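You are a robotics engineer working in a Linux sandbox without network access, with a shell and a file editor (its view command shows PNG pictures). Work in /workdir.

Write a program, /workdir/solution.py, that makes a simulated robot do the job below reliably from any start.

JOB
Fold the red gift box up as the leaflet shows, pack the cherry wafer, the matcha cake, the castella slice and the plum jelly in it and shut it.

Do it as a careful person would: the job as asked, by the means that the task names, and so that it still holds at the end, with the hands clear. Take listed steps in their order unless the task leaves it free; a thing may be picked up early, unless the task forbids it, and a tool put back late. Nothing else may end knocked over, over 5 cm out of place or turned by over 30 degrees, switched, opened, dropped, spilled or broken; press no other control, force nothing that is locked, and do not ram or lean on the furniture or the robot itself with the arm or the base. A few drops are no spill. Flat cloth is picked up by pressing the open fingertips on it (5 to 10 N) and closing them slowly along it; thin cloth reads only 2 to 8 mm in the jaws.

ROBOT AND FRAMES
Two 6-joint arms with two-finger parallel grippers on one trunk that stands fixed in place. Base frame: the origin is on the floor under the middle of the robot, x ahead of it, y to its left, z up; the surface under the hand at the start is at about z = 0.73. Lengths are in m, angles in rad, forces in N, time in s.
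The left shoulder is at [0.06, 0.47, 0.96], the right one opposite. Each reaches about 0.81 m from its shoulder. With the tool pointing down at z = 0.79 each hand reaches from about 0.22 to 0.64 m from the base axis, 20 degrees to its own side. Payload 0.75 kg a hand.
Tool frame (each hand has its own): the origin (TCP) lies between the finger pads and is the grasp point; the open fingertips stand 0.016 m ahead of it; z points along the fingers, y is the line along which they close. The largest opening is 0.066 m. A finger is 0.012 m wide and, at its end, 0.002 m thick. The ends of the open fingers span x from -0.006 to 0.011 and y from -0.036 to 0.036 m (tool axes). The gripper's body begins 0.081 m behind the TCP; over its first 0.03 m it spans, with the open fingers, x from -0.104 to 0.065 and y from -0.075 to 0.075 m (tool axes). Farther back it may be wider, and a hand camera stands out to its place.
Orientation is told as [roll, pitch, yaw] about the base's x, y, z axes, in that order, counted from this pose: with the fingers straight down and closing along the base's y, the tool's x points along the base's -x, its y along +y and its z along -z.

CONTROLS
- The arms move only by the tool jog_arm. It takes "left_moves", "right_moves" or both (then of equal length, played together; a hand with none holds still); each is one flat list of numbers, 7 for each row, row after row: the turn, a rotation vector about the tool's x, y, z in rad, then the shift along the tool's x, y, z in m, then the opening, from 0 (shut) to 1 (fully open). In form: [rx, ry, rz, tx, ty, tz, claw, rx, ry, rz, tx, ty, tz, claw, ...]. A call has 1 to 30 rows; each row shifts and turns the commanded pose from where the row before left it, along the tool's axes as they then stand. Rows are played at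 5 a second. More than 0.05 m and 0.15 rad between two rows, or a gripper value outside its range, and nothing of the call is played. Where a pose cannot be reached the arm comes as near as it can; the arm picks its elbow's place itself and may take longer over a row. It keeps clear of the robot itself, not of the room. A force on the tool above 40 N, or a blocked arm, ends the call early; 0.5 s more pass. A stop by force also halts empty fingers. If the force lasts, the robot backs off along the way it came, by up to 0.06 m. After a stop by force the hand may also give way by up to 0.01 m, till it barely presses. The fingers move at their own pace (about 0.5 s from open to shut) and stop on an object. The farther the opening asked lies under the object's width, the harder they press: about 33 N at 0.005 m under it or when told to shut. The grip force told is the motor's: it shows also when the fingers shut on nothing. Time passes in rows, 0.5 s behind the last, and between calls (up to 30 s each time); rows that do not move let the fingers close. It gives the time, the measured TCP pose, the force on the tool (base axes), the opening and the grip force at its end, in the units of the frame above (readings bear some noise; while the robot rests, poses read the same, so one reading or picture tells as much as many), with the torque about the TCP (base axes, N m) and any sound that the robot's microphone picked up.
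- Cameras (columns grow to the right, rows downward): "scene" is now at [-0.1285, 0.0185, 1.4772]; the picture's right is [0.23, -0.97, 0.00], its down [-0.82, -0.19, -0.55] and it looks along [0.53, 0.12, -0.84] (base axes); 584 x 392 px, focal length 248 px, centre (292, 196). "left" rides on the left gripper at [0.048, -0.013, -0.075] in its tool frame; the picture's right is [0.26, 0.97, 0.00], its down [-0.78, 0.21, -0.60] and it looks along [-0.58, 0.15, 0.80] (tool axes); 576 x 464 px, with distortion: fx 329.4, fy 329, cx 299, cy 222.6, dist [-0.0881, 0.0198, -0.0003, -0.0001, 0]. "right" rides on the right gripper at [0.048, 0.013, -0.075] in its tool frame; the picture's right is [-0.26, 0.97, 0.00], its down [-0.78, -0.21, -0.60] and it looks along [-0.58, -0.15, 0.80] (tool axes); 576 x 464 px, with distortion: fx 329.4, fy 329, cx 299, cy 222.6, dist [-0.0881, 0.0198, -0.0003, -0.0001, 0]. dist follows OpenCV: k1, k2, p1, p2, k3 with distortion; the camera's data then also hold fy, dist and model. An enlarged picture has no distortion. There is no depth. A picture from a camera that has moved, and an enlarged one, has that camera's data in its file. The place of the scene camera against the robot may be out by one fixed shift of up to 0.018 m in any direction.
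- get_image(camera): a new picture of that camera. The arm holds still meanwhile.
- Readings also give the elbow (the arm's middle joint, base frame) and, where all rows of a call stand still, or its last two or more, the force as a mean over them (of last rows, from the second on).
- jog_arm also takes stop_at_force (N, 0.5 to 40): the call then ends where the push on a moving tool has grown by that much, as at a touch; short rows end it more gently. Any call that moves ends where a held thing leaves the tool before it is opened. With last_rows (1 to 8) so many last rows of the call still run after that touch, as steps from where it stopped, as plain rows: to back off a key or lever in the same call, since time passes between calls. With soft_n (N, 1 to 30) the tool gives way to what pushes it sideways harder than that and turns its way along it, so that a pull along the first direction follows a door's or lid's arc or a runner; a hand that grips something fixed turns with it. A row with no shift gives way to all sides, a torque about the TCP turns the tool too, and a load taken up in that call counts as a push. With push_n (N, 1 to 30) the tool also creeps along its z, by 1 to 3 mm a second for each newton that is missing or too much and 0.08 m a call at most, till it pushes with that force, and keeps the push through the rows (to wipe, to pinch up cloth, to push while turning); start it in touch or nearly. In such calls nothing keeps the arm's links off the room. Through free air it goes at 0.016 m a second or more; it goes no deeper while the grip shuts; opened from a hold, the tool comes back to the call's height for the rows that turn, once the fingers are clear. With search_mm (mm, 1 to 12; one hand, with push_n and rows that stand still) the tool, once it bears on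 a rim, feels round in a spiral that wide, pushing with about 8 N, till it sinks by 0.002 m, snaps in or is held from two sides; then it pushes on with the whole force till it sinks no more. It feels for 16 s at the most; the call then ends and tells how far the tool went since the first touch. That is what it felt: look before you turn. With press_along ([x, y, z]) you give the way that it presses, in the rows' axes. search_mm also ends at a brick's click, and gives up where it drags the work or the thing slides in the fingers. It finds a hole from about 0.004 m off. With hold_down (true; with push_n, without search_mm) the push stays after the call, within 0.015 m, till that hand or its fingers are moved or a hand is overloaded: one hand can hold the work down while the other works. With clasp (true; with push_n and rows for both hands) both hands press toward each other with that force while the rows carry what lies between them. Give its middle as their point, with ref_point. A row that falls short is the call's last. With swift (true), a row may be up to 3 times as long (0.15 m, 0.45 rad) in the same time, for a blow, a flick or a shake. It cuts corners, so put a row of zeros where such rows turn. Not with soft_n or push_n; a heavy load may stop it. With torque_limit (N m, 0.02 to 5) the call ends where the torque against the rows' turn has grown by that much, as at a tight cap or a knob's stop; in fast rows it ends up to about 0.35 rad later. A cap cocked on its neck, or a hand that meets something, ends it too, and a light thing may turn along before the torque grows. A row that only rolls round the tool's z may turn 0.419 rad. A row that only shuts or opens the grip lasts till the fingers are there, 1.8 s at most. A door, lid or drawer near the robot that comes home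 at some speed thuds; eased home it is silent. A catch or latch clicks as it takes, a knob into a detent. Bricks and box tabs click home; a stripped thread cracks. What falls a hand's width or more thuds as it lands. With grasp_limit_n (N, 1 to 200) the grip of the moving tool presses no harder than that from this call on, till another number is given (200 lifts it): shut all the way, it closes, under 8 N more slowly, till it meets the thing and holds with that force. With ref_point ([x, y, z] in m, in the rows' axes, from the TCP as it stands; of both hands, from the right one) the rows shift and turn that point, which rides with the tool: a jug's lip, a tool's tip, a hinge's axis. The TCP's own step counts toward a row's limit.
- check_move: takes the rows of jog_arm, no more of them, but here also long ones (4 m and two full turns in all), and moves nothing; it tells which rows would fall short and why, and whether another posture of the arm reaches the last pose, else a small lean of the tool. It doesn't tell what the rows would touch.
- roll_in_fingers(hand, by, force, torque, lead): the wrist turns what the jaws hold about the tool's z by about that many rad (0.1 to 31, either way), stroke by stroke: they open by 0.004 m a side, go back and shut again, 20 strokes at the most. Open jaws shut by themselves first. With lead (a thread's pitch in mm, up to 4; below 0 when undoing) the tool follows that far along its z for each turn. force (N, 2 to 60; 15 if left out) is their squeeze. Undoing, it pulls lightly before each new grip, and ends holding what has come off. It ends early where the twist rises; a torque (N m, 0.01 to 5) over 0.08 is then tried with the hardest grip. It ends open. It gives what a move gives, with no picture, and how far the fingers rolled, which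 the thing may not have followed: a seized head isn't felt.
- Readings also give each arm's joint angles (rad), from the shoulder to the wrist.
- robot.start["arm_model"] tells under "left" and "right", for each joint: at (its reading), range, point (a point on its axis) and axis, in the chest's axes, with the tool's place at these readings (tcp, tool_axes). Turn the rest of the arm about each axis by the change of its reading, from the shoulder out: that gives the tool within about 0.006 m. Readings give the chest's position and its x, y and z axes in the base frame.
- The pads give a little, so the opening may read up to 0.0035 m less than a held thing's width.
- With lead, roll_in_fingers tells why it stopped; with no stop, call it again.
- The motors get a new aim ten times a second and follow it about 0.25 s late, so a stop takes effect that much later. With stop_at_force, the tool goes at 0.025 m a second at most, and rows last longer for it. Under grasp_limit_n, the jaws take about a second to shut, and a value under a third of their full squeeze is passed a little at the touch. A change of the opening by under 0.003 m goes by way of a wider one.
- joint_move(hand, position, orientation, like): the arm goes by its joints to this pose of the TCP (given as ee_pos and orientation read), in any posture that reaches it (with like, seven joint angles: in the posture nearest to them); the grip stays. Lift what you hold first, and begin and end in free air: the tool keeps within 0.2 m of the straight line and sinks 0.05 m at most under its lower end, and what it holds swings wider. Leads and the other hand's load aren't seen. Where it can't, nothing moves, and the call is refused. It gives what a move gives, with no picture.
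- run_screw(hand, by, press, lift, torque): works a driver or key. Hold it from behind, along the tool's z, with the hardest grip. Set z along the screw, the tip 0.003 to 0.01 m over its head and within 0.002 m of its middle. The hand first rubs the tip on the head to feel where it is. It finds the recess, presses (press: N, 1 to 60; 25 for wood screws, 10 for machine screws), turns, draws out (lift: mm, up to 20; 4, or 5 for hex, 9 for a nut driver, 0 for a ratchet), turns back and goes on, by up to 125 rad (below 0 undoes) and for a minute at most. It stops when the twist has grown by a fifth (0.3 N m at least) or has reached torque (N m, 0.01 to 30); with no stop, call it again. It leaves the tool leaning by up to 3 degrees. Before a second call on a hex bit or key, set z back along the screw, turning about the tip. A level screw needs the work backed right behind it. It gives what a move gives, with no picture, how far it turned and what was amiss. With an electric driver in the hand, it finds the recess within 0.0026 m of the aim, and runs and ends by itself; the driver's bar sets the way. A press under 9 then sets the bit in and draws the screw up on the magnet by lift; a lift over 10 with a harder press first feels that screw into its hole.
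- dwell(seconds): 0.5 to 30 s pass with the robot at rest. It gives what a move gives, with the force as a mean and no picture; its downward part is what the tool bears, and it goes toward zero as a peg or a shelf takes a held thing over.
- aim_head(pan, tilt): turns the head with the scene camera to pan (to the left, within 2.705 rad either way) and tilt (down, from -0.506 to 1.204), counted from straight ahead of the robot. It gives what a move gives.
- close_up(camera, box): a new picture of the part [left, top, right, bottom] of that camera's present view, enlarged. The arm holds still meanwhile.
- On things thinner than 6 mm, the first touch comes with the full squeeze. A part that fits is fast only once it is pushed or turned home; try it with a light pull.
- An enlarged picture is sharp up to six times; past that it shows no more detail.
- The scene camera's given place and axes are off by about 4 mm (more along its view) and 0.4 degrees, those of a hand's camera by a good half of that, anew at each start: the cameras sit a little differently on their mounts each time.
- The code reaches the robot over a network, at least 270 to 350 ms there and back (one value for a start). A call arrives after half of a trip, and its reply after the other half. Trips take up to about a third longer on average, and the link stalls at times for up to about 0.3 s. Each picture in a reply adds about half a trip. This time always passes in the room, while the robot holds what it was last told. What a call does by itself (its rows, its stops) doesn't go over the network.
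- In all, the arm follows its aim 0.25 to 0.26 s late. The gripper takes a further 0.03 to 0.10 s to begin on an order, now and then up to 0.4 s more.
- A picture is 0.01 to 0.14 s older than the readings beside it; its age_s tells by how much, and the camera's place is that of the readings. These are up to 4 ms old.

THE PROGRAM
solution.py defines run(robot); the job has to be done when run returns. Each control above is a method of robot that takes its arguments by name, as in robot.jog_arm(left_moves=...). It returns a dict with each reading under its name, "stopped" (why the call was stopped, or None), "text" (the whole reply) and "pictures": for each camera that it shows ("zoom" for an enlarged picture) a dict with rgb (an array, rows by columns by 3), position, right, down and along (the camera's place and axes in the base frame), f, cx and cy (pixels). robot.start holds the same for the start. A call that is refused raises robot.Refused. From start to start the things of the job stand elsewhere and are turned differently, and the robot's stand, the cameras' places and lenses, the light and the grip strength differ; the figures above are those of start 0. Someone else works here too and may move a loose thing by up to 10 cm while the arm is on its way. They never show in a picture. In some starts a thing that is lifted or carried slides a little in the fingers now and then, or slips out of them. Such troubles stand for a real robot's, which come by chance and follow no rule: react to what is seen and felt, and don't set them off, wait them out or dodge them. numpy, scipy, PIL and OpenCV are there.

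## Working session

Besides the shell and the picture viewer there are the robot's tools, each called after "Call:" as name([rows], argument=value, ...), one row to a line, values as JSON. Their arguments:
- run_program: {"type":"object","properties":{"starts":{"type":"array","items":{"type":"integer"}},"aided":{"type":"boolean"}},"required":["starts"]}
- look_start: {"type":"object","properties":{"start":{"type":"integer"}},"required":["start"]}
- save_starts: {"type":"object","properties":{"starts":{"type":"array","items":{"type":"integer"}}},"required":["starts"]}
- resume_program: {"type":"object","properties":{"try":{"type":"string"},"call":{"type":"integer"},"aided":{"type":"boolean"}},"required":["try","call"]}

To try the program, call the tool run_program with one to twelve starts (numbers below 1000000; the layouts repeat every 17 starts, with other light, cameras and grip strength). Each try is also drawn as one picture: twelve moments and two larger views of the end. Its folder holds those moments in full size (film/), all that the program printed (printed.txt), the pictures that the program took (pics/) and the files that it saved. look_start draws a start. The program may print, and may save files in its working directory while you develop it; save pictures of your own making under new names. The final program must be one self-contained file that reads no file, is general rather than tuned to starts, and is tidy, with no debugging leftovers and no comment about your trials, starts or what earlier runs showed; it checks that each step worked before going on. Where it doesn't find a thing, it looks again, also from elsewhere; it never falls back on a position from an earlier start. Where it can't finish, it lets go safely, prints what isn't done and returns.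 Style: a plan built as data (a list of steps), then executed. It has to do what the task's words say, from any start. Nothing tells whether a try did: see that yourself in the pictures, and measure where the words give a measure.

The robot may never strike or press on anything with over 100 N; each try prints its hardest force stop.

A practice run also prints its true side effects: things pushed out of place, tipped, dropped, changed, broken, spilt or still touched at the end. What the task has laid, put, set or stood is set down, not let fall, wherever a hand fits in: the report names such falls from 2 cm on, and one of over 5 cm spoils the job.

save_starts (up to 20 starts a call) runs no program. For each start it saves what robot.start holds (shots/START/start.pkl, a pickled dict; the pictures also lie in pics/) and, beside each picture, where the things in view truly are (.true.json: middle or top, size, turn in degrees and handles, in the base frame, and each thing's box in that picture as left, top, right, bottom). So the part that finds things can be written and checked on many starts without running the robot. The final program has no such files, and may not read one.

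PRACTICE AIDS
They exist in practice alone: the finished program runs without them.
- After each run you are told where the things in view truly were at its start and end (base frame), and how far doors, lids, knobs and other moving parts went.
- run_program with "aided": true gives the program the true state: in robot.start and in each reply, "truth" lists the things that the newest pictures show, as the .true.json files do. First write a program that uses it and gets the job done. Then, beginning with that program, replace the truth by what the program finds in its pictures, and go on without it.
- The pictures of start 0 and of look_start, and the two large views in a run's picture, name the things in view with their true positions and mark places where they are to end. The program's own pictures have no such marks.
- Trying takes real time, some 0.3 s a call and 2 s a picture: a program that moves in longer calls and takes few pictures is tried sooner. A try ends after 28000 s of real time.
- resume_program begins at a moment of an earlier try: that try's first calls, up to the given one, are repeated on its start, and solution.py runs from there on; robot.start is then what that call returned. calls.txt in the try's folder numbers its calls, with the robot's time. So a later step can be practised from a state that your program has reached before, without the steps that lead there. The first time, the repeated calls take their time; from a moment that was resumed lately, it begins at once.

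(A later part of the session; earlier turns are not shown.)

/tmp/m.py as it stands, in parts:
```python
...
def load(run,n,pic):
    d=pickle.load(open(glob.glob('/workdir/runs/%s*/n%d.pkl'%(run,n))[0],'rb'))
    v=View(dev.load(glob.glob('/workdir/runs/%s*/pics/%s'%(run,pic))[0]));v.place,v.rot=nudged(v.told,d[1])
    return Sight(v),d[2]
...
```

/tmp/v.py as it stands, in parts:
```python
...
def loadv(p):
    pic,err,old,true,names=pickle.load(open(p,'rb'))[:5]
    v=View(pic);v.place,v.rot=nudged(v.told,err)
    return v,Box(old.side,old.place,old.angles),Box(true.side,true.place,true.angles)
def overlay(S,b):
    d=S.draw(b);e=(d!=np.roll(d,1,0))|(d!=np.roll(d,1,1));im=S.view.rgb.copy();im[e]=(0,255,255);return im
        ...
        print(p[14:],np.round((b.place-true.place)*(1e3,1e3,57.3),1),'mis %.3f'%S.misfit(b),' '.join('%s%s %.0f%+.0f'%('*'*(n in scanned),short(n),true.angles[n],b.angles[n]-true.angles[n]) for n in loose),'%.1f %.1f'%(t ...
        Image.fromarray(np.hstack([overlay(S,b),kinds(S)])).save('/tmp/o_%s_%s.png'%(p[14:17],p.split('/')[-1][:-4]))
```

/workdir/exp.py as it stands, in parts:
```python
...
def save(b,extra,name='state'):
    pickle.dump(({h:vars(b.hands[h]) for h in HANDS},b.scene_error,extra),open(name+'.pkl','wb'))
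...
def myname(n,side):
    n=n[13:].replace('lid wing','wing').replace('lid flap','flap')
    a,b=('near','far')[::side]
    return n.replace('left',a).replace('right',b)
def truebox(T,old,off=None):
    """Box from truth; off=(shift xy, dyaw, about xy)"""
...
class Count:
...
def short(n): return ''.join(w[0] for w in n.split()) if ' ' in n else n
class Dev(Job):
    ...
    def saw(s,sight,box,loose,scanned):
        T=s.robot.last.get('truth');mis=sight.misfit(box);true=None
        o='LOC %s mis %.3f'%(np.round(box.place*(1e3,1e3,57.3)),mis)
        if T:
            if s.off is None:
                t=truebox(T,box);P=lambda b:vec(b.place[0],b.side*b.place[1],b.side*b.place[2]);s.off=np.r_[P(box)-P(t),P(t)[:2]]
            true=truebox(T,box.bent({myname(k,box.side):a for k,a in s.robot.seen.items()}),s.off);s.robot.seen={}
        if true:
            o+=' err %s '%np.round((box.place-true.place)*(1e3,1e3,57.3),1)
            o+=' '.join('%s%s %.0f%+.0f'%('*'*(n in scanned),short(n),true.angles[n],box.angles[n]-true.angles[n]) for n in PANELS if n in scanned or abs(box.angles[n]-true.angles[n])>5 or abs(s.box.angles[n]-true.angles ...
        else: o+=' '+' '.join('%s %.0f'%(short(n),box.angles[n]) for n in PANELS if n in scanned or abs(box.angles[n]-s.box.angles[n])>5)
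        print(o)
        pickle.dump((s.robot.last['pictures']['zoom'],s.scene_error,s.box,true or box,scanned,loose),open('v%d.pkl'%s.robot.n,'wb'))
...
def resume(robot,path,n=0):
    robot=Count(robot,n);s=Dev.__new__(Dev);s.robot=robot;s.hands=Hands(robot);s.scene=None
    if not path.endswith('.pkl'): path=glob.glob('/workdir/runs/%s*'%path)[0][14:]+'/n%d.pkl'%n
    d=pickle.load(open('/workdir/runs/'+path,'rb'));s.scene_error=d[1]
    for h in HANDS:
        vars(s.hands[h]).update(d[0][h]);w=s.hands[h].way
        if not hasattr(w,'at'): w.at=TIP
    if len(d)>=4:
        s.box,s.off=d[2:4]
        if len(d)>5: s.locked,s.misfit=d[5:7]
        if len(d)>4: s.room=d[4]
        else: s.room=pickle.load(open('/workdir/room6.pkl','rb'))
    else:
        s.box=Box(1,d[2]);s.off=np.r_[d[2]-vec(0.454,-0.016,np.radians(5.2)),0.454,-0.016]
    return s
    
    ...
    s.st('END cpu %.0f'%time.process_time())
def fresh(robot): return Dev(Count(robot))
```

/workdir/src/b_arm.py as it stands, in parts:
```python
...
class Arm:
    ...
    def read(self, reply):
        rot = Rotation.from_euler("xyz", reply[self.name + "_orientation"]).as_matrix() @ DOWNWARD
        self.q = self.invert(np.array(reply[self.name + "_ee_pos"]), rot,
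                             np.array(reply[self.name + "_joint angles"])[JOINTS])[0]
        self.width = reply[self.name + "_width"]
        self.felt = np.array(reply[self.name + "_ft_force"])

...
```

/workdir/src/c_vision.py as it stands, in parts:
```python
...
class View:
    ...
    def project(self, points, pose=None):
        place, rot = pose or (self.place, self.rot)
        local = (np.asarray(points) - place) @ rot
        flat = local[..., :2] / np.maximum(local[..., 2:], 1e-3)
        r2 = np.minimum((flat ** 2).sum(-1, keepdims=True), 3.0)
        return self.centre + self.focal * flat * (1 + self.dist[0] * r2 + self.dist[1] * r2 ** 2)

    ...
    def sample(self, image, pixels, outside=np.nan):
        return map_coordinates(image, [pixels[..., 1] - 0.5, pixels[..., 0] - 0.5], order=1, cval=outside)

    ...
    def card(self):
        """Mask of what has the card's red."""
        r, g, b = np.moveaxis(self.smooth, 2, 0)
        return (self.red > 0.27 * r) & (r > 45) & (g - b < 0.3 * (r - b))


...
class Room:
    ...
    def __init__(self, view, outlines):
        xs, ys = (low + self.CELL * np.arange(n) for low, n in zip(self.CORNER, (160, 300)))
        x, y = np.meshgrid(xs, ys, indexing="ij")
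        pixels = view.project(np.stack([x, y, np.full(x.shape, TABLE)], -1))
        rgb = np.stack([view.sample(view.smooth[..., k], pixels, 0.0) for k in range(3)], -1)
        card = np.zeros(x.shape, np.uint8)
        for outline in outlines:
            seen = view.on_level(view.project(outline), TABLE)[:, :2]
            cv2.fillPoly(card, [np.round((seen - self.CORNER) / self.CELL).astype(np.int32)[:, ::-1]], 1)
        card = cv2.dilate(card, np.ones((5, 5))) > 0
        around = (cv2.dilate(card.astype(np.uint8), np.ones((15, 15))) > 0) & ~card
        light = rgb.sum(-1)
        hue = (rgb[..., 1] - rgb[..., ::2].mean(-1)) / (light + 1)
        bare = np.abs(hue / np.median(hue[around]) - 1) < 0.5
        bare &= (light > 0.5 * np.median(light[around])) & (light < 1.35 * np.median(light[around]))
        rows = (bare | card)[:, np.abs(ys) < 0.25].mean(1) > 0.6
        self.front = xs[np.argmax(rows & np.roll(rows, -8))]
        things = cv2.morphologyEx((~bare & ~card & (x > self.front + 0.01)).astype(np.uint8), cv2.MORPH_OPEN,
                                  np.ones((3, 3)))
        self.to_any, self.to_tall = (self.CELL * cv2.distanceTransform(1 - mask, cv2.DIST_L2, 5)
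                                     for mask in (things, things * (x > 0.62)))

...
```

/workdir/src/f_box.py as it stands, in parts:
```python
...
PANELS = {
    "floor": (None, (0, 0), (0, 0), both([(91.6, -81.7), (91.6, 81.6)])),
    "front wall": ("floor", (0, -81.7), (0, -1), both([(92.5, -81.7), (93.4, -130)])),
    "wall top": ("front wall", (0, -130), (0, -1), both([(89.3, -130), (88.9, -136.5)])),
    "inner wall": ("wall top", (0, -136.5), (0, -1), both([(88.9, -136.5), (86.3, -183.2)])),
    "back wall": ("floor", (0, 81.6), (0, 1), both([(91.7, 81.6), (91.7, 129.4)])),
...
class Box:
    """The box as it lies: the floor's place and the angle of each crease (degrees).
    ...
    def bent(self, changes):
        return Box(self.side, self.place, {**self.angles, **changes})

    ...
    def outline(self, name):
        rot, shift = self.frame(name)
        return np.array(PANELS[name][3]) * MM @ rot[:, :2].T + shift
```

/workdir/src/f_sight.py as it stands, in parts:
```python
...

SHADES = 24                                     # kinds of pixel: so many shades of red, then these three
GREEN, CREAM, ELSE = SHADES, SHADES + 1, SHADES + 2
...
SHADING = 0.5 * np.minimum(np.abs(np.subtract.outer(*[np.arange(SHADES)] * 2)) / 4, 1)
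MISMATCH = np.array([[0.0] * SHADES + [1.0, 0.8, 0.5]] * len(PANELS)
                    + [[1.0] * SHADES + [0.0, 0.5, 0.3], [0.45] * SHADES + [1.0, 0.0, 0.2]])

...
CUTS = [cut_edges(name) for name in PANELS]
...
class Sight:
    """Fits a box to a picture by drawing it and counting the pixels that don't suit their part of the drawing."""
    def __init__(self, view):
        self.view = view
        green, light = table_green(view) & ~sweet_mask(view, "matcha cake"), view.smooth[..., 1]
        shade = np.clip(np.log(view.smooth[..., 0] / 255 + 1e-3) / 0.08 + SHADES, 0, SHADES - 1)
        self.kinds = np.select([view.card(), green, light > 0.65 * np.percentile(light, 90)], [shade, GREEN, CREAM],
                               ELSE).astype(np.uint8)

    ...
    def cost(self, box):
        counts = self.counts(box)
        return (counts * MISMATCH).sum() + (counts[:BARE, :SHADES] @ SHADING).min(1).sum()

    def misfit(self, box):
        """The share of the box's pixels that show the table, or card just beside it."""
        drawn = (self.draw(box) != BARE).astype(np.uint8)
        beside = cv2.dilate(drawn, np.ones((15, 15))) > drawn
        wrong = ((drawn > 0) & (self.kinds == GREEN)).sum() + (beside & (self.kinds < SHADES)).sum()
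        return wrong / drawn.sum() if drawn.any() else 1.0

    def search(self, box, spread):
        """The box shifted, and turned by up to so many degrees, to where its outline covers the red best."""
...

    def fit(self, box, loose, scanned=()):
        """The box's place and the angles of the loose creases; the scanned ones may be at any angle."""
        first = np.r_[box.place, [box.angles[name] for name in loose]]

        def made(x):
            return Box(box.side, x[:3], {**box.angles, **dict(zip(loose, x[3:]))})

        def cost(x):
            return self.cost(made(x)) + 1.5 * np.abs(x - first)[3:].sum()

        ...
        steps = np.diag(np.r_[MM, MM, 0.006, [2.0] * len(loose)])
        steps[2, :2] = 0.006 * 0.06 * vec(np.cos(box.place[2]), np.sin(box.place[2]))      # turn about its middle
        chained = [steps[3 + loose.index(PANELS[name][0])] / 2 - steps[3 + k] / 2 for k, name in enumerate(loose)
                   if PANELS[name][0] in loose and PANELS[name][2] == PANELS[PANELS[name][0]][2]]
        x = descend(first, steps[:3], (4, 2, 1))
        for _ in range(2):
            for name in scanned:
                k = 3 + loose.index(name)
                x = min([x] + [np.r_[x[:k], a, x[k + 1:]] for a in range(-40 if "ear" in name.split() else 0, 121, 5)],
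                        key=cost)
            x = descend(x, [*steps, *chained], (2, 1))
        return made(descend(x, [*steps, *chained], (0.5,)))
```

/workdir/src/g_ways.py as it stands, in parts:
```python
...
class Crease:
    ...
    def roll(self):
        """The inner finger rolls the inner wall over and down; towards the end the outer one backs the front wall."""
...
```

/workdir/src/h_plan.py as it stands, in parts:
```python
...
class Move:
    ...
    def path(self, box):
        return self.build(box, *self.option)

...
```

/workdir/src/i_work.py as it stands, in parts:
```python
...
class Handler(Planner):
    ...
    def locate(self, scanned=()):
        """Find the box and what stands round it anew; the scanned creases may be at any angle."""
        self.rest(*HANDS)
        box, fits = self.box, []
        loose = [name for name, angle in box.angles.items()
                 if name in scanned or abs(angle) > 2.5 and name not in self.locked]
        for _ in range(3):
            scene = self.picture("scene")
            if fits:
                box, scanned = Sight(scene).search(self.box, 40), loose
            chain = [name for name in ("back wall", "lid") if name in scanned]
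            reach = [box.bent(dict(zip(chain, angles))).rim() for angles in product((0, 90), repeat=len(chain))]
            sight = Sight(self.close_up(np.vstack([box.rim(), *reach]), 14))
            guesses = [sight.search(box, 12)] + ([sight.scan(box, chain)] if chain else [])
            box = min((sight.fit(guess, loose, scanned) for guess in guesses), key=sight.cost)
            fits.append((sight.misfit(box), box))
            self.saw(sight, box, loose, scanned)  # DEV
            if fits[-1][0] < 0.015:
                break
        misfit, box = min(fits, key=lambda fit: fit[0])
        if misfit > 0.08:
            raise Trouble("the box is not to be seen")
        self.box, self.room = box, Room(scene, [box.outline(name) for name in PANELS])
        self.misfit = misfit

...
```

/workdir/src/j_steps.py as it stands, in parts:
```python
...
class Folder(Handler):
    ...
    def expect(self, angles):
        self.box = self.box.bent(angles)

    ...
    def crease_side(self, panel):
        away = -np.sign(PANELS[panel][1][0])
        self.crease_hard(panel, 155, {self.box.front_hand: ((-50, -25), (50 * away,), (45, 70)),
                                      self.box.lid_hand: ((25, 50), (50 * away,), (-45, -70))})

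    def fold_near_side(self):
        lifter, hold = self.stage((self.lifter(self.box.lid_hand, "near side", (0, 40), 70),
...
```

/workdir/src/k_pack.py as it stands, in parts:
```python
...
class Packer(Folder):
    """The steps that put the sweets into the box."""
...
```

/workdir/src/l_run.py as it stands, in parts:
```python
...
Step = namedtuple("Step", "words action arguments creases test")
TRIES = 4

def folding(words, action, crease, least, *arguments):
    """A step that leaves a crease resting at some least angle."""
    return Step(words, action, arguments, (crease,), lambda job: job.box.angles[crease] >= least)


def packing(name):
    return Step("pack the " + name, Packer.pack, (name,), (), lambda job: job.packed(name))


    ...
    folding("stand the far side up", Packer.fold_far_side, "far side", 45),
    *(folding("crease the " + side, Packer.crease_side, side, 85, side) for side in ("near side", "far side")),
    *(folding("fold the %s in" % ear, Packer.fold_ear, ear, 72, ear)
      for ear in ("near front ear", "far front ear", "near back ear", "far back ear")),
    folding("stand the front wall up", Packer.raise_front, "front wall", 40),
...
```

```bash
cd /workdir; for s in 1 0 3 7 9 13; do echo "-- $s"; grep -E 'heaved|^down|\*ns' runs/071_start$s/printed.txt | head -6 | sed 's/box \[[^]]*\]//' | cut -c1-150; done
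```

```text
-- 1
heaved 212 #83  r lag [-36.3   5.   -6.8] w63.4  -24 tilt 2; Lside 2   
down 217 #84  r lag [ 0.8 -0.8  0.2] w63.4  -24 tilt 2; Lside 2   
LOC [382. -18. -25.] mis 0.003 err [-0.6  0.1  0. ] *ns 9+0
heaved 260 #98  r lag [-14.5   0.4  -0.6] w64.4  -26 tilt 56; Lside 54.3; Rside 11.2; back wall 20   
down 266 #99  r lag [ 0.5 -1.3  1.4] w63.4  -26 tilt 15; Lside 14.5; back wall 5.5   
LOC [381. -20. -27.] mis 0.024 err [ 1.7  0.8 -0.6] *ns 22-2
-- 0
heaved 149 #59  r lag [-3.1 -2.7  3.3] w66.0  -24 tilt 51; Lside 49.7; Rside 11.1; back wall 15.7   
down 154 #60  r lag [ 1.9 -0.5 -0.1] w66.0  -23 tilt 10; Lside 10.2; back wall 3   
LOC [387. -70. -24.] mis 0.003 err [ 0.7  0.7 -0.1] *ns 19-0
LOC [389. -75. -24.] mis 0.002 err [ 0.9 -0.3  0. ] *ns 63-2
LOC [442. -18.  15.] mis 0.007 err [ 0.4  0.1 -0.2] *ns 94-1 nfe -37+37 nbe -37+37 fs 59+4
LOC [379. -42. -16.] mis 0.031 err [-0.1  0.2  0. ] *ns 92+0 nfe -37+37 *fs 95+0 ffe -37+37
-- 3
heaved 187 #71  r lag [-31.4   4.6  -9.7] w63.9  -24 tilt 2   
down 193 #72  r lag [-0.6 -0.7 -0.6] w63.9  -24 tilt 2   
LOC [413. -66. -25.] mis 0.002 err [ 0.5 -0.2 -0. ] *ns 4-1
heaved 237 #86  r lag [-4.5 -2.5 -0.1] w65.1  -25 tilt 52; Lside 50.7; Rside 11.7; back wall 19.3   
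down 242 #87  r lag [ 0.2 -1.5 -0.8] w64.1  -25 tilt 14; Lside 13.6; Rside 5.6; front wall 1.6; back wall 5.1   
LOC [411. -68. -27.] mis 0.019 err [ 2.9  0.1 -0.7] *ns 21-5 fs 6-6
-- 7
heaved 185 #71  l lag [-33.5   2.4  -7.7] w64.1  -146 tilt 0   
down 190 #72  l lag [1.1 0.3 0.5] w64.1  -146 tilt 0   
LOC [407. -92. -36.] mis 0.002 err [ 0.4 -0.5 -0.3] *ns 3+1
heaved 234 #86  l lag [-6.8 -1.5  2.4] w65.0  -145 tilt 53; Rside 51.3; Lside 13.1; back wall 19.7   
down 240 #87  l lag [ 1.7 -0.5 -0.5] w63.9  -145 tilt 14; Lside 6.4; Rside 13.5; front wall 1.7; back wall 5.4   
LOC [408. -93. -37.] mis 0.024 err [ 3.5 -0.6 -0.4] *ns 21-5 fs 6-6
-- 9
heaved 184 #71  l lag [-37.9   0.9  -7.2] w63.6  -150 tilt 0   
down 189 #72  l lag [-0.8 -1.3 -0.5] w63.6  -150 tilt 0   
LOC [379.   5. -31.] mis 0.002 err [-0.  -0.1 -0.1] *ns -0+1
heaved 233 #86  l lag [-37.7   1.5  -6.2] w63.6  -149 tilt 3; Rside 2.6   
down 238 #87  l lag [-1.1  0.2  0.2] w63.6  -149 tilt 3; Rside 2.6   
LOC [376.   6. -32.] mis 0.002 err [-0.3 -0.5  0. ] *ns 7+2
-- 13
heaved 186 #71  l lag [-2.5 -2.   3.8] w65.8  -152 tilt 51; Rside 49; Lside 12.1; Rfront ear 1.8; back wall 17.7   
down 191 #72  l lag [0.4 0.7 0.5] w65.8  -152 tilt 10; Rside 9.9; Rfront ear 1.7; front wall 2.1; back wall 4   
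LOC [400. -61. -29.] mis 0.012 err [ 2.   0.1 -0.4] *ns 19-3
LOC [404. -67. -29.] mis 0.009 err [ 2.1  0.  -0.1] *ns 62-2
LOC [385.   2. -36.] mis 0.010 err [ 1.8  1.4 -0.4] *ns 92-2 nfe -31+31 nbe -31+31
LOC [383.   1. -36.] mis 0.029 err [ 1.3  2.1 -0.4] *ns 83+0 nbe -31+31 *fs 95+0 ffe -36+36
```

```bash
cd /workdir; for s in 0 7 13; do echo "-- $s"; sed -n '/== stand the front/,/== stand the near wing/p' runs/071_start$s/printed.txt | sed 's/box \[[^]]*\]//;s/[LR]\(front\|back\) ear [0-9.]*;\?//g' | cut -c1-150 | head -18; done
```

```text
-- 0
== stand the front wall up 906 #347   -1 tilt 0   
  staged 0.0 [('far side', 50, 1, -15), (-40, 1, -20)]
tipped 922 #352  l lag [0.9 2.2 0.7] w1.9  -1 tilt 5; back wall 4.4;     
scoop 930 #355  r lag [ 0.2 -1.5 -2.1] w1.7  -1 tilt 1; inner wall 20.6; wall top 12.6; front wall 14;     
front 939 #357  r lag [ 2.5 -2.5 -0.3] w1.8  -1 tilt 1; inner wall 7.1; wall top 3.2;  front wall 82.8; back wall 1.9;    
LOC [344.   0.  -1.] mis 0.002 err [-0.8  1.4 -0.4] *fw 46+5 iw 8-8 ffe 86+34
== roll the inner wall over 957 #366   -1 tilt 0; inner wall 8.1; wall top 2.6; front wall 45.6   
  staged 0.0 [(0, 1, -15), (0, 70, 36, 0)]
squeezed 984 #373  r lag [ 5.3 -0.7  4.2] w8.2  0 tilt 0; inner wall 113.7; front wall 90.3; wall top 66.3;    Lside 88.2; Rside 88.5   
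LOC [343.  -2.  -2.] mis 0.017 err [0.8 0.1 0. ] fw 52+38 wt 36+50 iw 66+28
LOC [343.  -1.  -2.] mis 0.015 err [0.8 0.8 0. ] fw 52+38 wt 36+50 iw 66+28 *ns 81+0 *nbe 85+0 *fs 91+0 *fbe 86+0
LOC [343.  -1.  -2.] mis 0.015 err [0.8 0.8 0. ] fw 52+38 wt 36+50 iw 66+28 *ns 81+0 *nbe 85+0 *fs 91+0 *fbe 86+0
== press its tabs home 999 #385   -2 tilt 0; wall top 35.9; inner wall 65.5; front wall 51.7   
  staged 0.0 [(0, 90)]
pressed 1018 #389  r lag [ 1.3  0.1 -2.8] w40.3  -2 tilt 0; inner wall 83.4; wall top 41; front wall 45.5;   Lside 90.5   
LOC [342.  -3.  -2.] mis 0.016 err [ 0.3  0.2 -0. ] fw 45+45 wt 36+50 iw 66+28 ns 90-2
LOC [341.  -4.  -2.] mis 0.018 err [-0.9 -0.6 -0.2] fw 45+45 wt 36+50 iw 66+28 *ns 90+0 *nbe 84+0 *fs 91+0 *fbe 85+0
LOC [341.  -4.  -2.] mis 0.016 err [-0.9 -0.1 -0.2] fw 45+45 wt 36+50 iw 66+28 *ns 90+0 *nbe 85+0 *fs 91+0 *fbe 85+0
-- 7
== stand the front wall up 971 #371   175 tilt 0; lid -1.8   
  staged 0.0 [('far side', 50, -1, 30), (-40, 1, -20)]
tipped 987 #376  r lag [ 0.  -3.8  0.1] w2.1  174 tilt 5; back wall 4.7   
scoop 994 #379  l lag [-1.3 -0.1 -3.3] w1.8  175 tilt 1; inner wall 19.4; wall top 11.8; front wall 15.5; back wall 2.3   
front 1003 #381  l lag [ 1.4 -2.7 -3.2] w1.9  175 tilt 1; inner wall 3.8;  front wall 88.1; back wall 2.8;  Rside 74.4   
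LOC [349. -45.   4.] mis 0.004 err [ 1.3  0.7 -0.3] *fw 49+3 iw 7-7 ffe 88-9
== roll the inner wall over 1020 #390   175 tilt 0; inner wall 7.2; wall top 1.7; lid -1.6; front wall 48.8   
  staged 0.0 [(0, 1, -15), (0, 70, 36, 0)]
squeezed 1048 #397  l lag [ 3.  -1.5 -0.8] w8.0  175 tilt 0; front wall 90.5; inner wall 120; wall top 59.5;   Rside 87.8; Lside 90.9   
LOC [346. -46.   3.] mis 0.019 err [ 0.1  0.3 -0.4] fw 52+38 wt 30+56 iw 69+25 ns 86-16
LOC [346. -46.   3.] mis 0.019 err [ 0.1  0.3 -0.4] fw 52+38 wt 30+56 iw 69+25 *ns 85+0 *nbe 86+0 *fs 92+0 *fbe 86+0
LOC [346. -46.   3.] mis 0.019 err [ 0.3  0.3 -0.3] fw 52+38 wt 30+56 iw 69+25 *ns 85+0 *nbe 86+0 *fs 92+0 *fbe 86+0
== press its tabs home 1064 #409   176 tilt 0; wall top 29.8; inner wall 69.2; front wall 51.7;    
  staged 0.0 [(0, 90)]
pressed 1083 #413  l lag [-1.1  2.3 -1.5] w39.5  176 tilt 0; inner wall 90; wall top 34.7; front wall 45;  Rside 90.7;  back wall 1.6   
LOC [345. -46.   3.] mis 0.013 err [ 0.2  1.4 -0.2] fw 45+45 wt 30+56 iw 69+25 ns 91-21
== stand the near wing up 1090 #417   177 tilt 0; wall top 29.8; inner wall 69.2; front wall 45.2;    
-- 13
== stand the front wall up 839 #321   176 tilt 0;    
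  staged 0.0 [('far side', 50, 1, -30), (40, 1, -20)]
tipped 856 #326  r lag [1.4 1.  0.6] w2.1  176 tilt 4;  back wall 4;    
scoop 863 #329  l lag [-1.  -0.1 -2.6] w2.0  176 tilt 1;  inner wall 20.4; wall top 11.7; front wall 14.1;     
front 872 #331  l lag [ 2.  -3.9 -1.1] w2.0  176 tilt 1;  inner wall 6.1;  front wall 85.5;    
LOC [348. -60.   4.] mis 0.001 err [-1.1  0.4 -0.1] *fw 47+4 iw 8-8
== roll the inner wall over 889 #340   176 tilt 0; inner wall 7.7; front wall 47.1   
  staged 0.0 [(0, 1, -15), (0, 70, 36, 0)]
FAULT stopped in row 4 (left hand): the held thing left the tool; the commanded pose is now the measured one
squeezed 916 #348  l lag [ 7.1  0.5 10.8] w8.2  175 tilt 0; inner wall 121.2; front wall 90.6; wall top 58.1;   Rside 87.7   
LOC [351. -59.   4.] mis 0.018 err [ 0.9 -0.7  0.3] fw 52+38 wt 29+57 iw 69+25 ns 88-19
LOC [350. -59.   4.] mis 0.018 err [ 0.2 -0.7  0.1] fw 52+38 wt 29+57 iw 69+25 *ns 87+0 *nbe 83+0 *fs 90+0 *fbe 85+0
LOC [350. -59.   4.] mis 0.018 err [ 0.2 -0.7  0.1] fw 52+38 wt 29+57 iw 69+25 *ns 87+0 *nbe 83+0 *fs 90+0 *fbe 85+0
== press its tabs home 932 #360   176 tilt 0; wall top 28.6; inner wall 69.4; front wall 51.8;     
  staged 0.0 [(0, 90)]
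pressed 950 #364  l lag [-0.7 -0.3 -1.1] w39.8  176 tilt 0; inner wall 91.4; wall top 33.8; front wall 42.6;   Rside 90.6;     
LOC [347. -63.   4.] mis 0.011 err [ 0.6 -0.1  0. ] fw 44+46 wt 28+58 iw 69+25 ns 91-23
== stand the near wing up 957 #368   176 tilt 0; wall top 28.5; inner wall 69.4; front wall 44.1;     
```

```bash
cd /workdir; python3 - <<'E'
p='src/f_sight.py';s=open(p).read()
s=s.replace("            return self.cost(made(x)) + 1.5 * np.abs(x - first)[3:].sum()","            return self.cost(made(x)) + 1.5 * np.abs(x - first)[3:].sum() + 1e3 * np.maximum(x[3:] - UTMOST, 0).sum()")
s=s.replace("else 0, 121, 5)","else 0, UTMOST, 5)").replace('range(-40 if "ear"','range(-45 if "ear"')
s=s.replace("SHADES = 24 ","UTMOST = 104                                    # degrees: no crease rests farther bent than this\nSHADES = 24 ")
open(p,'w').write(s)
p='src/c_vision.py';s=open(p).read()
s=s.replace("        card = np.zeros(x.shape, np.uint8)\n","        card = (view.sample(view.card().astype(np.float32), pixels, 0.0) * (x < 0.62) > 0.5).astype(np.uint8)\n")
open(p,'w').write(s)
p='src/l_run.py';s=open(p).read()
s=s.replace('''def packing(name):''','''def creasing(side):
    """Laying a side over bends its ears back too."""
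    ears = tuple(side.replace("side", ear) for ear in ("front ear", "back ear"))
    return folding("crease the " + side, Packer.crease_side, side, 86, side)._replace(creases=(side, *ears))


def packing(name):''').replace('''    *(folding("crease the " + side, Packer.crease_side, side, 85, side) for side in ("near side", "far side")),''','''    creasing("near side"),
    creasing("far side"),''').replace("TRIES = 4","TRIES = 5")
open(p,'w').write(s)
p='src/j_steps.py';s=open(p).read()
s=s.replace('''                                      self.box.lid_hand: ((25, 50), (50 * away,), (-45, -70))})
''','''                                      self.box.lid_hand: ((25, 50), (50 * away,), (-45, -70))})
        self.expect({panel.replace("side", ear): -32.0 for ear in ("front ear", "back ear")})
''')
open(p,'w').write(s)
p='exp.py';s=open(p).read()
s=s.replace("def fresh(robot): return Dev(Count(robot))","def quiet(): sys.stdout=open('log.txt','w',buffering=1)\ndef fresh(robot):\n    quiet();return Dev(Count(robot))")
open(p,'w').write(s)
E
cat > /tmp/v2.py <<'E'
import sys;sys.path.insert(0,'/workdir');sys.path.insert(0,'/tmp')
from v import *
# v2.py glob : refit with prior = truth angles disturbed
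for p in sorted(sum((glob.glob('/workdir/runs/'+g) for g in sys.argv[1:]),[]),key=lambda p:(p.split('/')[3],int(p.split('/v')[1][:-4]))):
    v,old,true=loadv(p);scanned,loose=pickle.load(open(p,'rb'))[4:6]
    if len(scanned)>2 or not scanned or 'side' not in scanned[0]: continue
    S=Sight(v);side=scanned[0];pr=dict(true.angles);pr[side]=min((21,64,91),key=lambda a:abs(a-true.angles[side]))
    if pr[side]==91:
        ears=[side.replace('side',e) for e in('front ear','back ear')];scanned=(side,*ears);pr.update({e:-32 for e in ears})
    loose=[n for n in PANELS if n in scanned or abs(pr[n])>2.5]
    b=S.fit(S.search(old.bent(pr),12),loose,scanned)
    e={short(n):'%.0f%+.0f'%(true.angles[n],b.angles[n]-true.angles[n]) for n in loose if n==side or abs(b.angles[n]-true.angles[n])>4}
    print(p[14:],np.round((b.place-true.place)*(1e3,1e3,57.3),1),'mis %.3f'%S.misfit(b),e)
    Image.fromarray(np.hstack([overlay(S,b),v.rgb])).save('/tmp/o_%s_%s.png'%(p.split('/')[3],p.split('/')[-1][:-4]))
E
python3 /tmp/v2.py '071*/v*.pkl' | tr -d "'" | cut -c1-110
```

```text
071_start0/v67.pkl [-0.8  0.2 -0.1] mis 0.002 {ns: 19+1}
071_start0/v82.pkl [-0.1  0.2  0. ] mis 0.002 {ns: 63-1}
071_start0/v110.pkl [-0.8  0.1 -0. ] mis 0.002 {fs: 59+3}
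071_start0/v141.pkl [ 1.   1.1 -0. ] mis 0.002 {ns: 94-3, fs: 59+6}
071_start0/v174.pkl [-0.6  0.2  0. ] mis 0.003 {fs: 94+1}
071_start0/v176.pkl [0.4 0.7 0. ] mis 0.013 {ns: 92-1, nbe: 0-36}
071_start0/v178.pkl [0.4 0.7 0. ] mis 0.013 {ns: 92-1, nbe: 0-36}
071_start0/v189.pkl [ 0.1  1.1 -0.2] mis 0.014 {ns: 92-1, nbe: 0-38}
071_start0/v191.pkl [ 1.1  0.6 -0.2] mis 0.013 {ns: 92-3, nbe: 0-37}
071_start1/v91.pkl [-1.1  0.1  0. ] mis 0.002 {ns: 9+1}
071_start1/v106.pkl [-0.3 -0.5  0.2] mis 0.003 {ns: 22-0}
071_start1/v108.pkl [ 1.2  0.3 -0.6] mis 0.028 {ns: 20+1}
071_start1/v110.pkl [ 1.2  0.3 -0.6] mis 0.028 {ns: 20+1}
071_start1/v125.pkl [ 0.3 -0.1  0.1] mis 0.003 {ns: 62-0}
071_start1/v127.pkl [ 3.5  2.6 -0.8] mis 0.025 {ns: 62-2}
071_start1/v129.pkl [ 3.5  2.6 -0.8] mis 0.025 {ns: 62-2}
071_start1/v149.pkl [-0.3 -0.2 -0. ] mis 0.003 {fs: 57+2}
071_start1/v151.pkl [ 2.1  0.2 -0.7] mis 0.023 {ns: 60+0}
071_start1/v153.pkl [ 2.1  0.2 -0.7] mis 0.023 {ns: 60+0}
071_start1/v171.pkl [-0.3 -0.6  0.1] mis 0.004 {ns: 93-2, nbe: -33+37}
071_start1/v173.pkl [ 2.2  0.9 -0.8] mis 0.034 {ns: 89+1, nfe: 0-29, nbe: -33+37}
071_start1/v175.pkl [ 2.2  0.9 -0.8] mis 0.035 {ns: 89+1, nfe: 0-29, nbe: -33+37}
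071_start1/v199.pkl [-1.   0.7 -0.1] mis 0.005 {fs: 90+1}
071_start1/v201.pkl [ 2.9  1.7 -1.1] mis 0.041 {ns: 63+18, nbe: -33+31}
071_start1/v203.pkl [ 2.9  1.7 -1.1] mis 0.040 {ns: 63+18, nbe: -33+31}
071_start1/v214.pkl [ 3.   1.6 -0.7] mis 0.030 {ns: 76+1}
071_start1/v216.pkl [ 3.   1.6 -0.7] mis 0.030 {ns: 76+1}
071_start13/v79.pkl [-0.9 -0.8  0.2] mis 0.002 {ns: 19+1}
071_start13/v94.pkl [ 0.5 -0.1  0.1] mis 0.002 {ns: 62-1}
071_start13/v122.pkl [-1.7 -1.1  0.3] mis 0.004 {fs: 61-1}
071_start13/v147.pkl [-0.6  0.   0.1] mis 0.002 {ns: 92-1, nbe: -31+34}
071_start13/v171.pkl [-0.5  0.  -0.2] mis 0.003 {fs: 94+1}
071_start13/v173.pkl [ 2.2  0.  -0.4] mis 0.025 {ns: 83-2, nfe: 0-29, nbe: -31+26}
071_start13/v175.pkl [ 2.2  0.  -0.4] mis 0.025 {ns: 83-2, nfe: 0-29, nbe: -31+26}
071_start3/v79.pkl [-0.  -0.2 -0. ] mis 0.002 {ns: 4+0}
071_start3/v94.pkl [-0.8 -0.4  0.2] mis 0.003 {ns: 21+1}
071_start3/v96.pkl [ 2.4 -0.4 -0.3] mis 0.018 {ns: 16+1}
071_start3/v98.pkl [ 2.4 -0.4 -0.3] mis 0.018 {ns: 16+1}
071_start3/v113.pkl [-0.3 -0.4 -0.1] mis 0.003 {ns: 63-1}
071_start3/v121.pkl [-1.1 -1.3  0.3] mis 0.002 {fs: 6-0}
071_start3/v123.pkl [ 3.3  0.7 -0.7] mis 0.015 {ns: 146-86}
071_start3/v125.pkl [ 3.3  0.7 -0.7] mis 0.015 {ns: 144-84}
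071_start3/v133.pkl [-1.  -0.3  0.3] mis 0.003 {fs: 6-0}
071_start3/v141.pkl [-0.6 -1.4  0.4] mis 0.002 {fs: 6-0}
071_start3/v143.pkl [ 3.1  0.6 -0.3] mis 0.017 {ns: 148-88}
071_start3/v145.pkl [ 3.4  0.7 -0.5] mis 0.016 {ns: 148-88}
071_start3/v153.pkl [-1.4 -1.2  0.2] mis 0.003 {fs: 6-0}
071_start3/v155.pkl [ 3.3  0.3 -0.5] mis 0.018 {ns: 150-90}
071_start3/v157.pkl [ 3.5  0.5 -0.8] mis 0.019 {ns: 150-48, nfe: 1-4, nbe: -1-12}
071_start7/v79.pkl [-0.1 -0.5 -0.3] mis 0.002 {ns: 3+2}
071_start7/v94.pkl [ 0.  -0.2  0.1] mis 0.002 {ns: 21+0}
071_start7/v96.pkl [ 1.8  0.3 -0.6] mis 0.024 {ns: 16+3}
071_start7/v98.pkl [ 1.8  0.3 -0.6] mis 0.024 {ns: 16+3}
071_start7/v113.pkl [ 0.7 -1.1  0.2] mis 0.002 {ns: 61-1}
071_start7/v115.pkl [ 2.6  0.3 -0.5] mis 0.014 {ns: 59+1}
071_start7/v117.pkl [ 2.6  0.3 -0.5] mis 0.015 {ns: 59+1}
071_start7/v136.pkl [-0.5 -1.2  0.2] mis 0.002 {fs: 62+1}
071_start7/v170.pkl [0.3 0.6 0.1] mis 0.002 {ns: 91-1}
071_start7/v181.pkl [ 2.3  0.3 -0.5] mis 0.009 {ns: 89-4, nbe: 0-32, fs: 62+5}
071_start7/v183.pkl [ 2.3  0.3 -0.5] mis 0.010 {ns: 89-4, nbe: 0-32, fs: 62+5}
071_start7/v207.pkl [ 0.6 -0.2  0.3] mis 0.003 {fs: 94+1}
071_start7/v209.pkl [ 1.   0.3 -0.4] mis 0.015 {ns: 84-2, nbe: 0-31}
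071_start7/v211.pkl [ 1.   0.3 -0.4] mis 0.015 {ns: 84-2, nbe: 0-31}
071_start7/v222.pkl [ 2.5  0.3 -0.2] mis 0.017 {ns: 84-4, nbe: 0-30}
071_start7/v224.pkl [ 2.3  0.3 -0.4] mis 0.017 {ns: 84-4, nbe: 0-31}
071_start9/v79.pkl [-1.  -0.6 -0.1] mis 0.002 {ns: -0+2}
071_start9/v94.pkl [-0.3 -0.   0. ] mis 0.002 {ns: 7+3}
071_start9/v109.pkl [-0.8 -0.5 -0.1] mis 0.001 {ns: 22+0}
071_start9/v124.pkl [-0.9  0.5 -0.1] mis 0.002 {ns: 61+2}
071_start9/v143.pkl [ 0.3  0.  -0. ] mis 0.001 {fs: 62+2}
071_start9/v161.pkl [-0.4 -0.3 -0.1] mis 0.001 {ns: 90-1}
071_start9/v186.pkl [-0.7 -0.1  0.1] mis 0.002 {fs: 94+0}
071_start9/v188.pkl [ 1.   0.9 -0.3] mis 0.013 {ns: 120-45, nfe: 0-26, nbe: -22+24}
071_start9/v190.pkl [ 1.   0.9 -0.3] mis 0.013 {ns: 120-45, nfe: 0-26, nbe: -22+24}
```

```bash
cd /workdir; python3 dev.py 1 1 /tmp/o_071_start1_v171.png /tmp/o_071_start13_v147.png
```

```text
(no output)
```

View /workdir/pics/s.png

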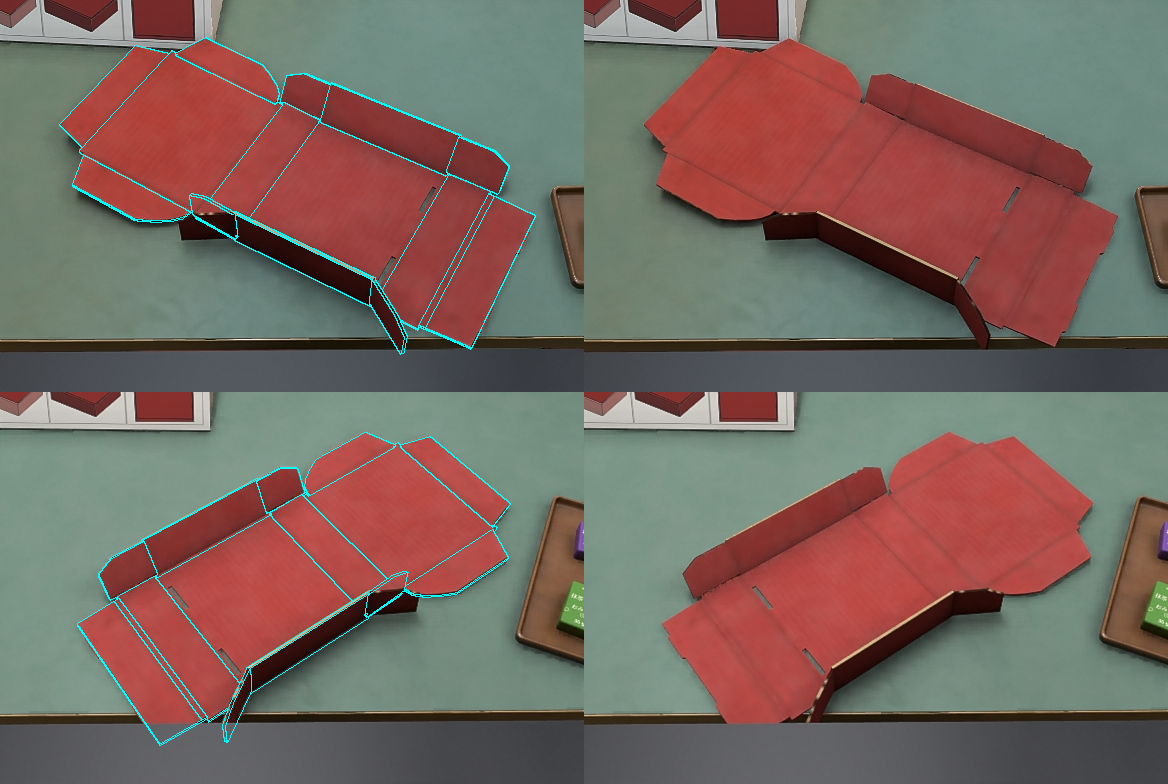

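```bash
cd /workdir; sed -i 's/return (self.red > 0.27 \* r) \& (r > 45) \& (g - b < 0.3 \* (r - b))/return (self.red > np.maximum(0.27 * r, 11)) \& (g - b < 0.3 * (r - b))/' src/c_vision.py; grep -n "0.27" src/c_vision.py
python3 - <<'E'
p='/workdir/src/f_sight.py';s=open(p).read()
s=s.replace("/ 255 + 1e-3) / 0.08 + SHADES","/ 255 + 1e-3) / 0.09 + SHADES")
open(p,'w').write(s)
p='/workdir/src/i_work.py';s=open(p).read()
s=s.replace('''        loose = [name for name, angle in box.angles.items()
                 if name in scanned or abs(angle) > 2.5 and name not in self.locked]
''','''        loose = [name for name in PANELS if name not in ("floor", *self.locked)]
''').replace('''box, scanned = Sight(scene).search(self.box, 40), loose''','''box = Sight(scene).search(self.box, 40)
                scanned = [name for name in loose if name in scanned or abs(box.angles[name]) > 10]''')
open(p,'w').write(s)
p='/workdir/exp.py';s=open(p).read()
s=s.replace("true=truebox(T,box.bent({myname(k,box.side):a for k,a in s.robot.seen.items()}),s.off);s.robot.seen={}","true=truebox(T,box.bent({myname(k,box.side):a for k,a in s.robot.seen.items()}),s.off)")
open(p,'w').write(s)
E
cat > /tmp/v2.py <<'E'
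import sys;sys.path.insert(0,'/workdir');sys.path.insert(0,'/tmp')
from v import *
last=None;n=0;t0=time.time()
for p in sorted(sum((glob.glob('/workdir/runs/'+g) for g in sys.argv[1:]),[]),key=lambda p:(p.split('/')[3],int(p.split('/v')[1][:-4]))):
    k=int(p.split('/v')[1][:-4]);skip=last==k-2;last=k
    v,old,true=loadv(p);scanned,loose=pickle.load(open(p,'rb'))[4:6]
    if skip or true.angles['inner wall']>30: continue
    S=Sight(v);pr={n:(0 if abs(a)<10 else -32 if a<0 else min((21,55,64,88),key=lambda b:abs(a-b))) for n,a in true.angles.items()}
    loose=list(PANELS)[1:];n+=1
    b=S.fit(S.search(Box(old.side,old.place,pr),12),loose,scanned)
    e={short(n):'%.0f%+.0f'%(true.angles[n],b.angles[n]-true.angles[n]) for n in loose if abs(b.angles[n]-true.angles[n])>(3 if n in scanned else 6)}
    d=(b.place-true.place)*(1e3,1e3,57.3)
    if e or abs(d).max()>2 or S.misfit(b)>0.008: print(p[14:],np.round(d,1),'mis %.3f'%S.misfit(b),e)
    Image.fromarray(np.hstack([overlay(S,b),v.rgb])).save('/tmp/o_%s_%s.png'%(p.split('/')[3],p.split('/')[-1][:-4]))
print(n,(time.time()-t0)/n)
E
python3 /tmp/v2.py '071*/v*.pkl' | tr -d "'" | cut -c1-110
```

```text
51:        return (self.red > np.maximum(0.27 * r, 11)) & (g - b < 0.3 * (r - b))
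071_start0/v52.pkl [-0.2  0.4 -0.2] mis 0.002 {nfe: 0+8}
071_start0/v91.pkl [-0.8 -0.  -0.2] mis 0.014 {}
071_start0/v110.pkl [-2.8  1.4 -0.5] mis 0.015 {fs: 59-5}
071_start0/v119.pkl [-2.9 -0.2 -0.7] mis 0.020 {wt: -0-6, ffe: 0-8}
071_start0/v204.pkl [-2.4  1.2 -0.7] mis 0.004 {fw: 0+7}
071_start0/v271.pkl [-0.4  0.2 -0. ] mis 0.002 {ffe: 86+6}
071_start0/v284.pkl [ 0.7  0.2 -0. ] mis 0.002 {fbe: 0-37}
071_start0/v309.pkl [-0.9 -0.2 -0.2] mis 0.002 {fbe: 0-35}
071_start0/v318.pkl [ 0.1  1.4 -0.2] mis 0.003 {nw: 1+10}
071_start0/v331.pkl [0.2 0.6 0.1] mis 0.002 {nw: 1+8}
071_start0/v347.pkl [ 0.   0.7 -0. ] mis 0.002 {nw: 1+9}
071_start0/v366.pkl [-2.3  1.4 -0.4] mis 0.001 {fw: 46+4}
071_start1/v106.pkl [ 1.9  0.2 -0.4] mis 0.007 {nw: 1-7}
071_start1/v125.pkl [ 2.4 -0.  -0.1] mis 0.007 {flap: 0+15}
071_start1/v233.pkl [-1.3 -0.1 -0.1] mis 0.003 {wt: -0-7}
071_start1/v266.pkl [-2.2  0.  -0.1] mis 0.003 {fbe: 0-24}
071_start1/v279.pkl [ 0.3  0.3 -0.3] mis 0.004 {fbe: 0-22}
071_start13/v40.pkl [0. 0. 0.] mis 0.004 {nw: 0+60}
071_start13/v79.pkl [ 0.3 -0.6 -0. ] mis 0.002 {flap: 1-7}
071_start13/v94.pkl [ 0.9  0.6 -0.2] mis 0.004 {ns: 62-19, nfe: 1+17, nbe: -1+21}
071_start13/v103.pkl [ 2.  -0.6 -0.1] mis 0.014 {ns: 60+13}
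071_start13/v122.pkl [ 1.3 -0.8 -0. ] mis 0.008 {fs: 61+4}
071_start13/v131.pkl [ 0.8  1.4 -0.4] mis 0.022 {}
071_start13/v292.pkl [-0.7 -0.6 -0. ] mis 0.003 {nw: 1+42}
071_start13/v305.pkl [-0.  -0.1 -0.4] mis 0.004 {nw: 1+38}
071_start13/v321.pkl [ 0.5  0.2 -0.1] mis 0.004 {nw: 1+36}
071_start13/v340.pkl [-0.4  0.8 -0.4] mis 0.004 {fw: 47+4, iw: 8-9, nw: 1+27}
071_start3/v79.pkl [ 1.5 -1.2 -0. ] mis 0.003 {ns: 4-4}
071_start3/v113.pkl [ 2.3 -0.4 -0.1] mis 0.007 {flap: 0+12}
071_start3/v121.pkl [ 3.5 -0.1 -0.4] mis 0.010 {flap: 0+12, ns: 62+10, fs: 6-6}
071_start3/v133.pkl [ 3.3 -0.2 -0.3] mis 0.007 {flap: 0+8, ns: 62+14, fs: 6-6}
071_start3/v141.pkl [ 3.9  0.5 -0.5] mis 0.011 {flap: 0+14, ns: 62+10, fs: 6-6}
071_start3/v153.pkl [ 2.6 -1.  -0.1] mis 0.006 {ns: 62+18, nw: 1-6, fs: 6-4}
071_start7/v52.pkl [-0.7 -0.1  0. ] mis 0.002 {iw: 0+6}
071_start7/v79.pkl [ 1.  -0.9 -0.1] mis 0.002 {ns: 3-3}
071_start7/v94.pkl [ 2.3 -0.8 -0.1] mis 0.004 {ns: 21-4}
071_start7/v113.pkl [ 2.3 -0.3 -0.3] mis 0.005 {flap: 0+8}
071_start7/v136.pkl [ 0.2 -0.5 -0.1] mis 0.003 {ns: 60+9}
071_start7/v145.pkl [ 2.5  0.9 -0.4] mis 0.006 {}
071_start7/v170.pkl [ 1.3  1.4 -0.4] mis 0.004 {flap: 0+8, ns: 91-3}
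071_start7/v207.pkl [-0.6  0.4 -0.4] mis 0.003 {flap: 0+7}
071_start7/v220.pkl [ 0.7  0.3 -0.4] mis 0.003 {iw: 0+7, flap: 0+7}
071_start7/v295.pkl [ 2.5 -0.5  0.2] mis 0.005 {}
071_start7/v329.pkl [-0.   0.5 -0.3] mis 0.005 {iw: 0+6, nw: 0+44}
071_start7/v338.pkl [ 0.7  0.4 -0.1] mis 0.005 {flap: 0+9, nw: 1+42}
071_start7/v355.pkl [ 0.4  0.6 -0.2] mis 0.005 {nw: 1+41}
071_start7/v371.pkl [-0.5  0.3 -0.1] mis 0.004 {nw: 1+36}
071_start7/v390.pkl [-0.5  0.7 -0.1] mis 0.004 {fw: 49+5, wt: 2-7, nw: 1+30}
071_start9/v64.pkl [ 0.   0.  -0.1] mis 0.003 {nfe: 0+29}
071_start9/v79.pkl [-0.5 -0.4 -0.1] mis 0.002 {nfe: 0+30}
071_start9/v94.pkl [ 0.4 -0.4  0. ] mis 0.002 {nfe: 0+37}
071_start9/v109.pkl [ 1.5  0.1 -0.1] mis 0.002 {nfe: 1+34}
071_start9/v186.pkl [-1.9  0.5 -0.1] mis 0.003 {nfe: -22-12}
071_start9/v203.pkl [-1.3  0.9 -0.6] mis 0.003 {nfe: -22-13}
071_start9/v220.pkl [-0.6 -0.4 -0.3] mis 0.002 {nfe: -22-11}
071_start9/v237.pkl [-1.9  0.5 -0.3] mis 0.004 {nfe: -22-17}
071_start9/v254.pkl [-2.2  0.5 -0.3] mis 0.003 {nfe: -22-18}
109 1.3935356074516927
```

```bash
cd /workdir; python3 - <<'E'
p='src/f_sight.py';s=open(p).read()
s=s.replace("[1.0, 0.8, 0.5]] * len(PANELS)","[1.0, 0.8, 0.3]] * len(PANELS)").replace("[1.0, 0.0, 0.2]])","[1.0, 0.0, 0.25]])")
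s=s[:s.index("    def fit(self, box, loose, scanned=()):")]+'''    def edge_shifts(self, box, other):
        """How far, in pixels, points on the cut edges move across these edges from one drawing to another."""
        shifts = []
        for name, cut in zip(PANELS, CUTS):
            ends, moved = (self.view.project(each.outline(name)) for each in (box, other))
            along, move = np.roll(ends, -1, 0) - ends, moved - ends
            across = along[:, ::-1] * (1, -1) / np.sqrt(np.linalg.norm(along, axis=1, keepdims=True) + 1e-9)
            shifts += [((move + s * (np.roll(move, -1, 0) - move)) * across).sum(1)[cut] for s in (0.2, 0.8)]
        return np.concatenate(shifts)

    def fit(self, box, loose, scanned=()):
        """The box's place and the angles of the loose creases; the scanned ones may be at any angle."""
        first = np.r_[box.place, [box.angles[name] for name in loose]]
        trust = np.array([0.0] * 3 + [1.5 if name in scanned else 5.0 for name in loose])
        units = np.r_[MM, MM, 0.006, [2.0] * len(loose)]

        def made(x):
            return Box(box.side, x[:3], {**box.angles, **dict(zip(loose, x[3:]))})

        def cost(x):
            return self.cost(made(x)) + trust @ np.abs(x - first) + 1e3 * np.maximum(x[3:] - UTMOST, 0).sum()

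        def descend(x, steps, sizes):
            least = cost(x)
            for size, step in product(sizes, steps):
                for move in (size * step, -size * step):
                    while (less := cost(x + move)) < least:
                        x, least = x + move, less
            return x

        def coupled(x, count):
            """Steps of one of the first so many values each, which the others make up for as well as they can."""
            jac = np.stack([self.edge_shifts(made(x), made(x + step)) for step in np.diag(units)[:count]], 1)
            spread = np.linalg.inv(jac.T @ jac + np.diag(1 + 20 * trust[:count]))
            return np.pad(spread / np.diag(spread)[:, None], ((0, 0), (0, len(x) - count))) * units

        x = descend(first, [*coupled(first, 3), *np.diag(units)[:3]], (4, 2, 1))
        for sizes in ((2, 1), (2, 1), (0.5,)):
            for name in scanned if sizes[0] > 1 else ():
                k, least = 3 + loose.index(name), -45 if "ear" in name.split() else 0
                x = min([x] + [np.r_[x[:k], a, x[k + 1:]] for a in range(least, UTMOST, 5)], key=cost)
            x = descend(x, [*coupled(x, len(x)), *np.diag(units)], sizes)
        return made(x)
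'''
open(p,'w').write(s)
E
sed -i "s/if skip or true.angles\['inner wall'\]>30: continue/if skip or true.angles['inner wall']>30: continue\n    if 0: continue/; s/if abs(b.angles\[n\]-true.angles\[n\])>(3 if n in scanned else 6)}/if abs(b.angles[n]-true.angles[n])>(3 if n in scanned else 6) and true.angles[n]!=old.angles[n]+1e9}/" /tmp/v2.py; python3 /tmp/v2.py '071*/v*.pkl' | tr -d "'" | cut -c1-110
```

```text
071_start0/v91.pkl [0.7 0.3 0.1] mis 0.013 {}
071_start0/v110.pkl [-4.1  1.8 -0.3] mis 0.014 {fs: 59-10}
071_start0/v119.pkl [-4.5 -0.8 -0.1] mis 0.021 {nw: 1+6, fs: 59-14}
071_start0/v271.pkl [-0.7 -0.  -0. ] mis 0.002 {ffe: 86+18}
071_start0/v284.pkl [-0.5 -0.3  0.1] mis 0.002 {fbe: 0-36}
071_start0/v309.pkl [-0.4 -0.   0.1] mis 0.002 {fbe: 0-36}
071_start1/v125.pkl [-0.  -0.8  0.2] mis 0.003 {ns: 62+41}
071_start1/v266.pkl [-1.2 -0.1  0. ] mis 0.003 {fbe: 0-24}
071_start1/v279.pkl [-0.8 -0.1 -0. ] mis 0.002 {fbe: 0-23}
071_start13/v94.pkl [ 0.3 -0.2  0. ] mis 0.002 {ns: 62-21, nbe: -1+13}
071_start13/v103.pkl [ 1.5 -0.8  0.1] mis 0.014 {ns: 60+10}
071_start13/v122.pkl [ 1.3 -0.7  0. ] mis 0.008 {fs: 61+4}
071_start13/v131.pkl [-0.6 -0.3 -0.1] mis 0.019 {}
071_start13/v321.pkl [-0.2  0.  -0. ] mis 0.003 {ns: 74-14}
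071_start13/v340.pkl [0.3 0.3 0. ] mis 0.001 {ns: 75-14}
071_start3/v133.pkl [ 0.1 -0.6  0.3] mis 0.003 {ns: 62+9}
071_start3/v141.pkl [ 1.  -0.4  0.1] mis 0.003 {ns: 62+11}
071_start3/v153.pkl [ 1.3 -1.6  0.5] mis 0.003 {fs: 6-4}
071_start7/v113.pkl [ 2.  -1.6  0.3] mis 0.003 {}
071_start7/v390.pkl [ 0.7  0.7 -0. ] mis 0.001 {ns: 74-13}
071_start9/v186.pkl [ 0.4  0.3 -0.1] mis 0.002 {nfe: -22-10}
109 2.1143735898744076
```

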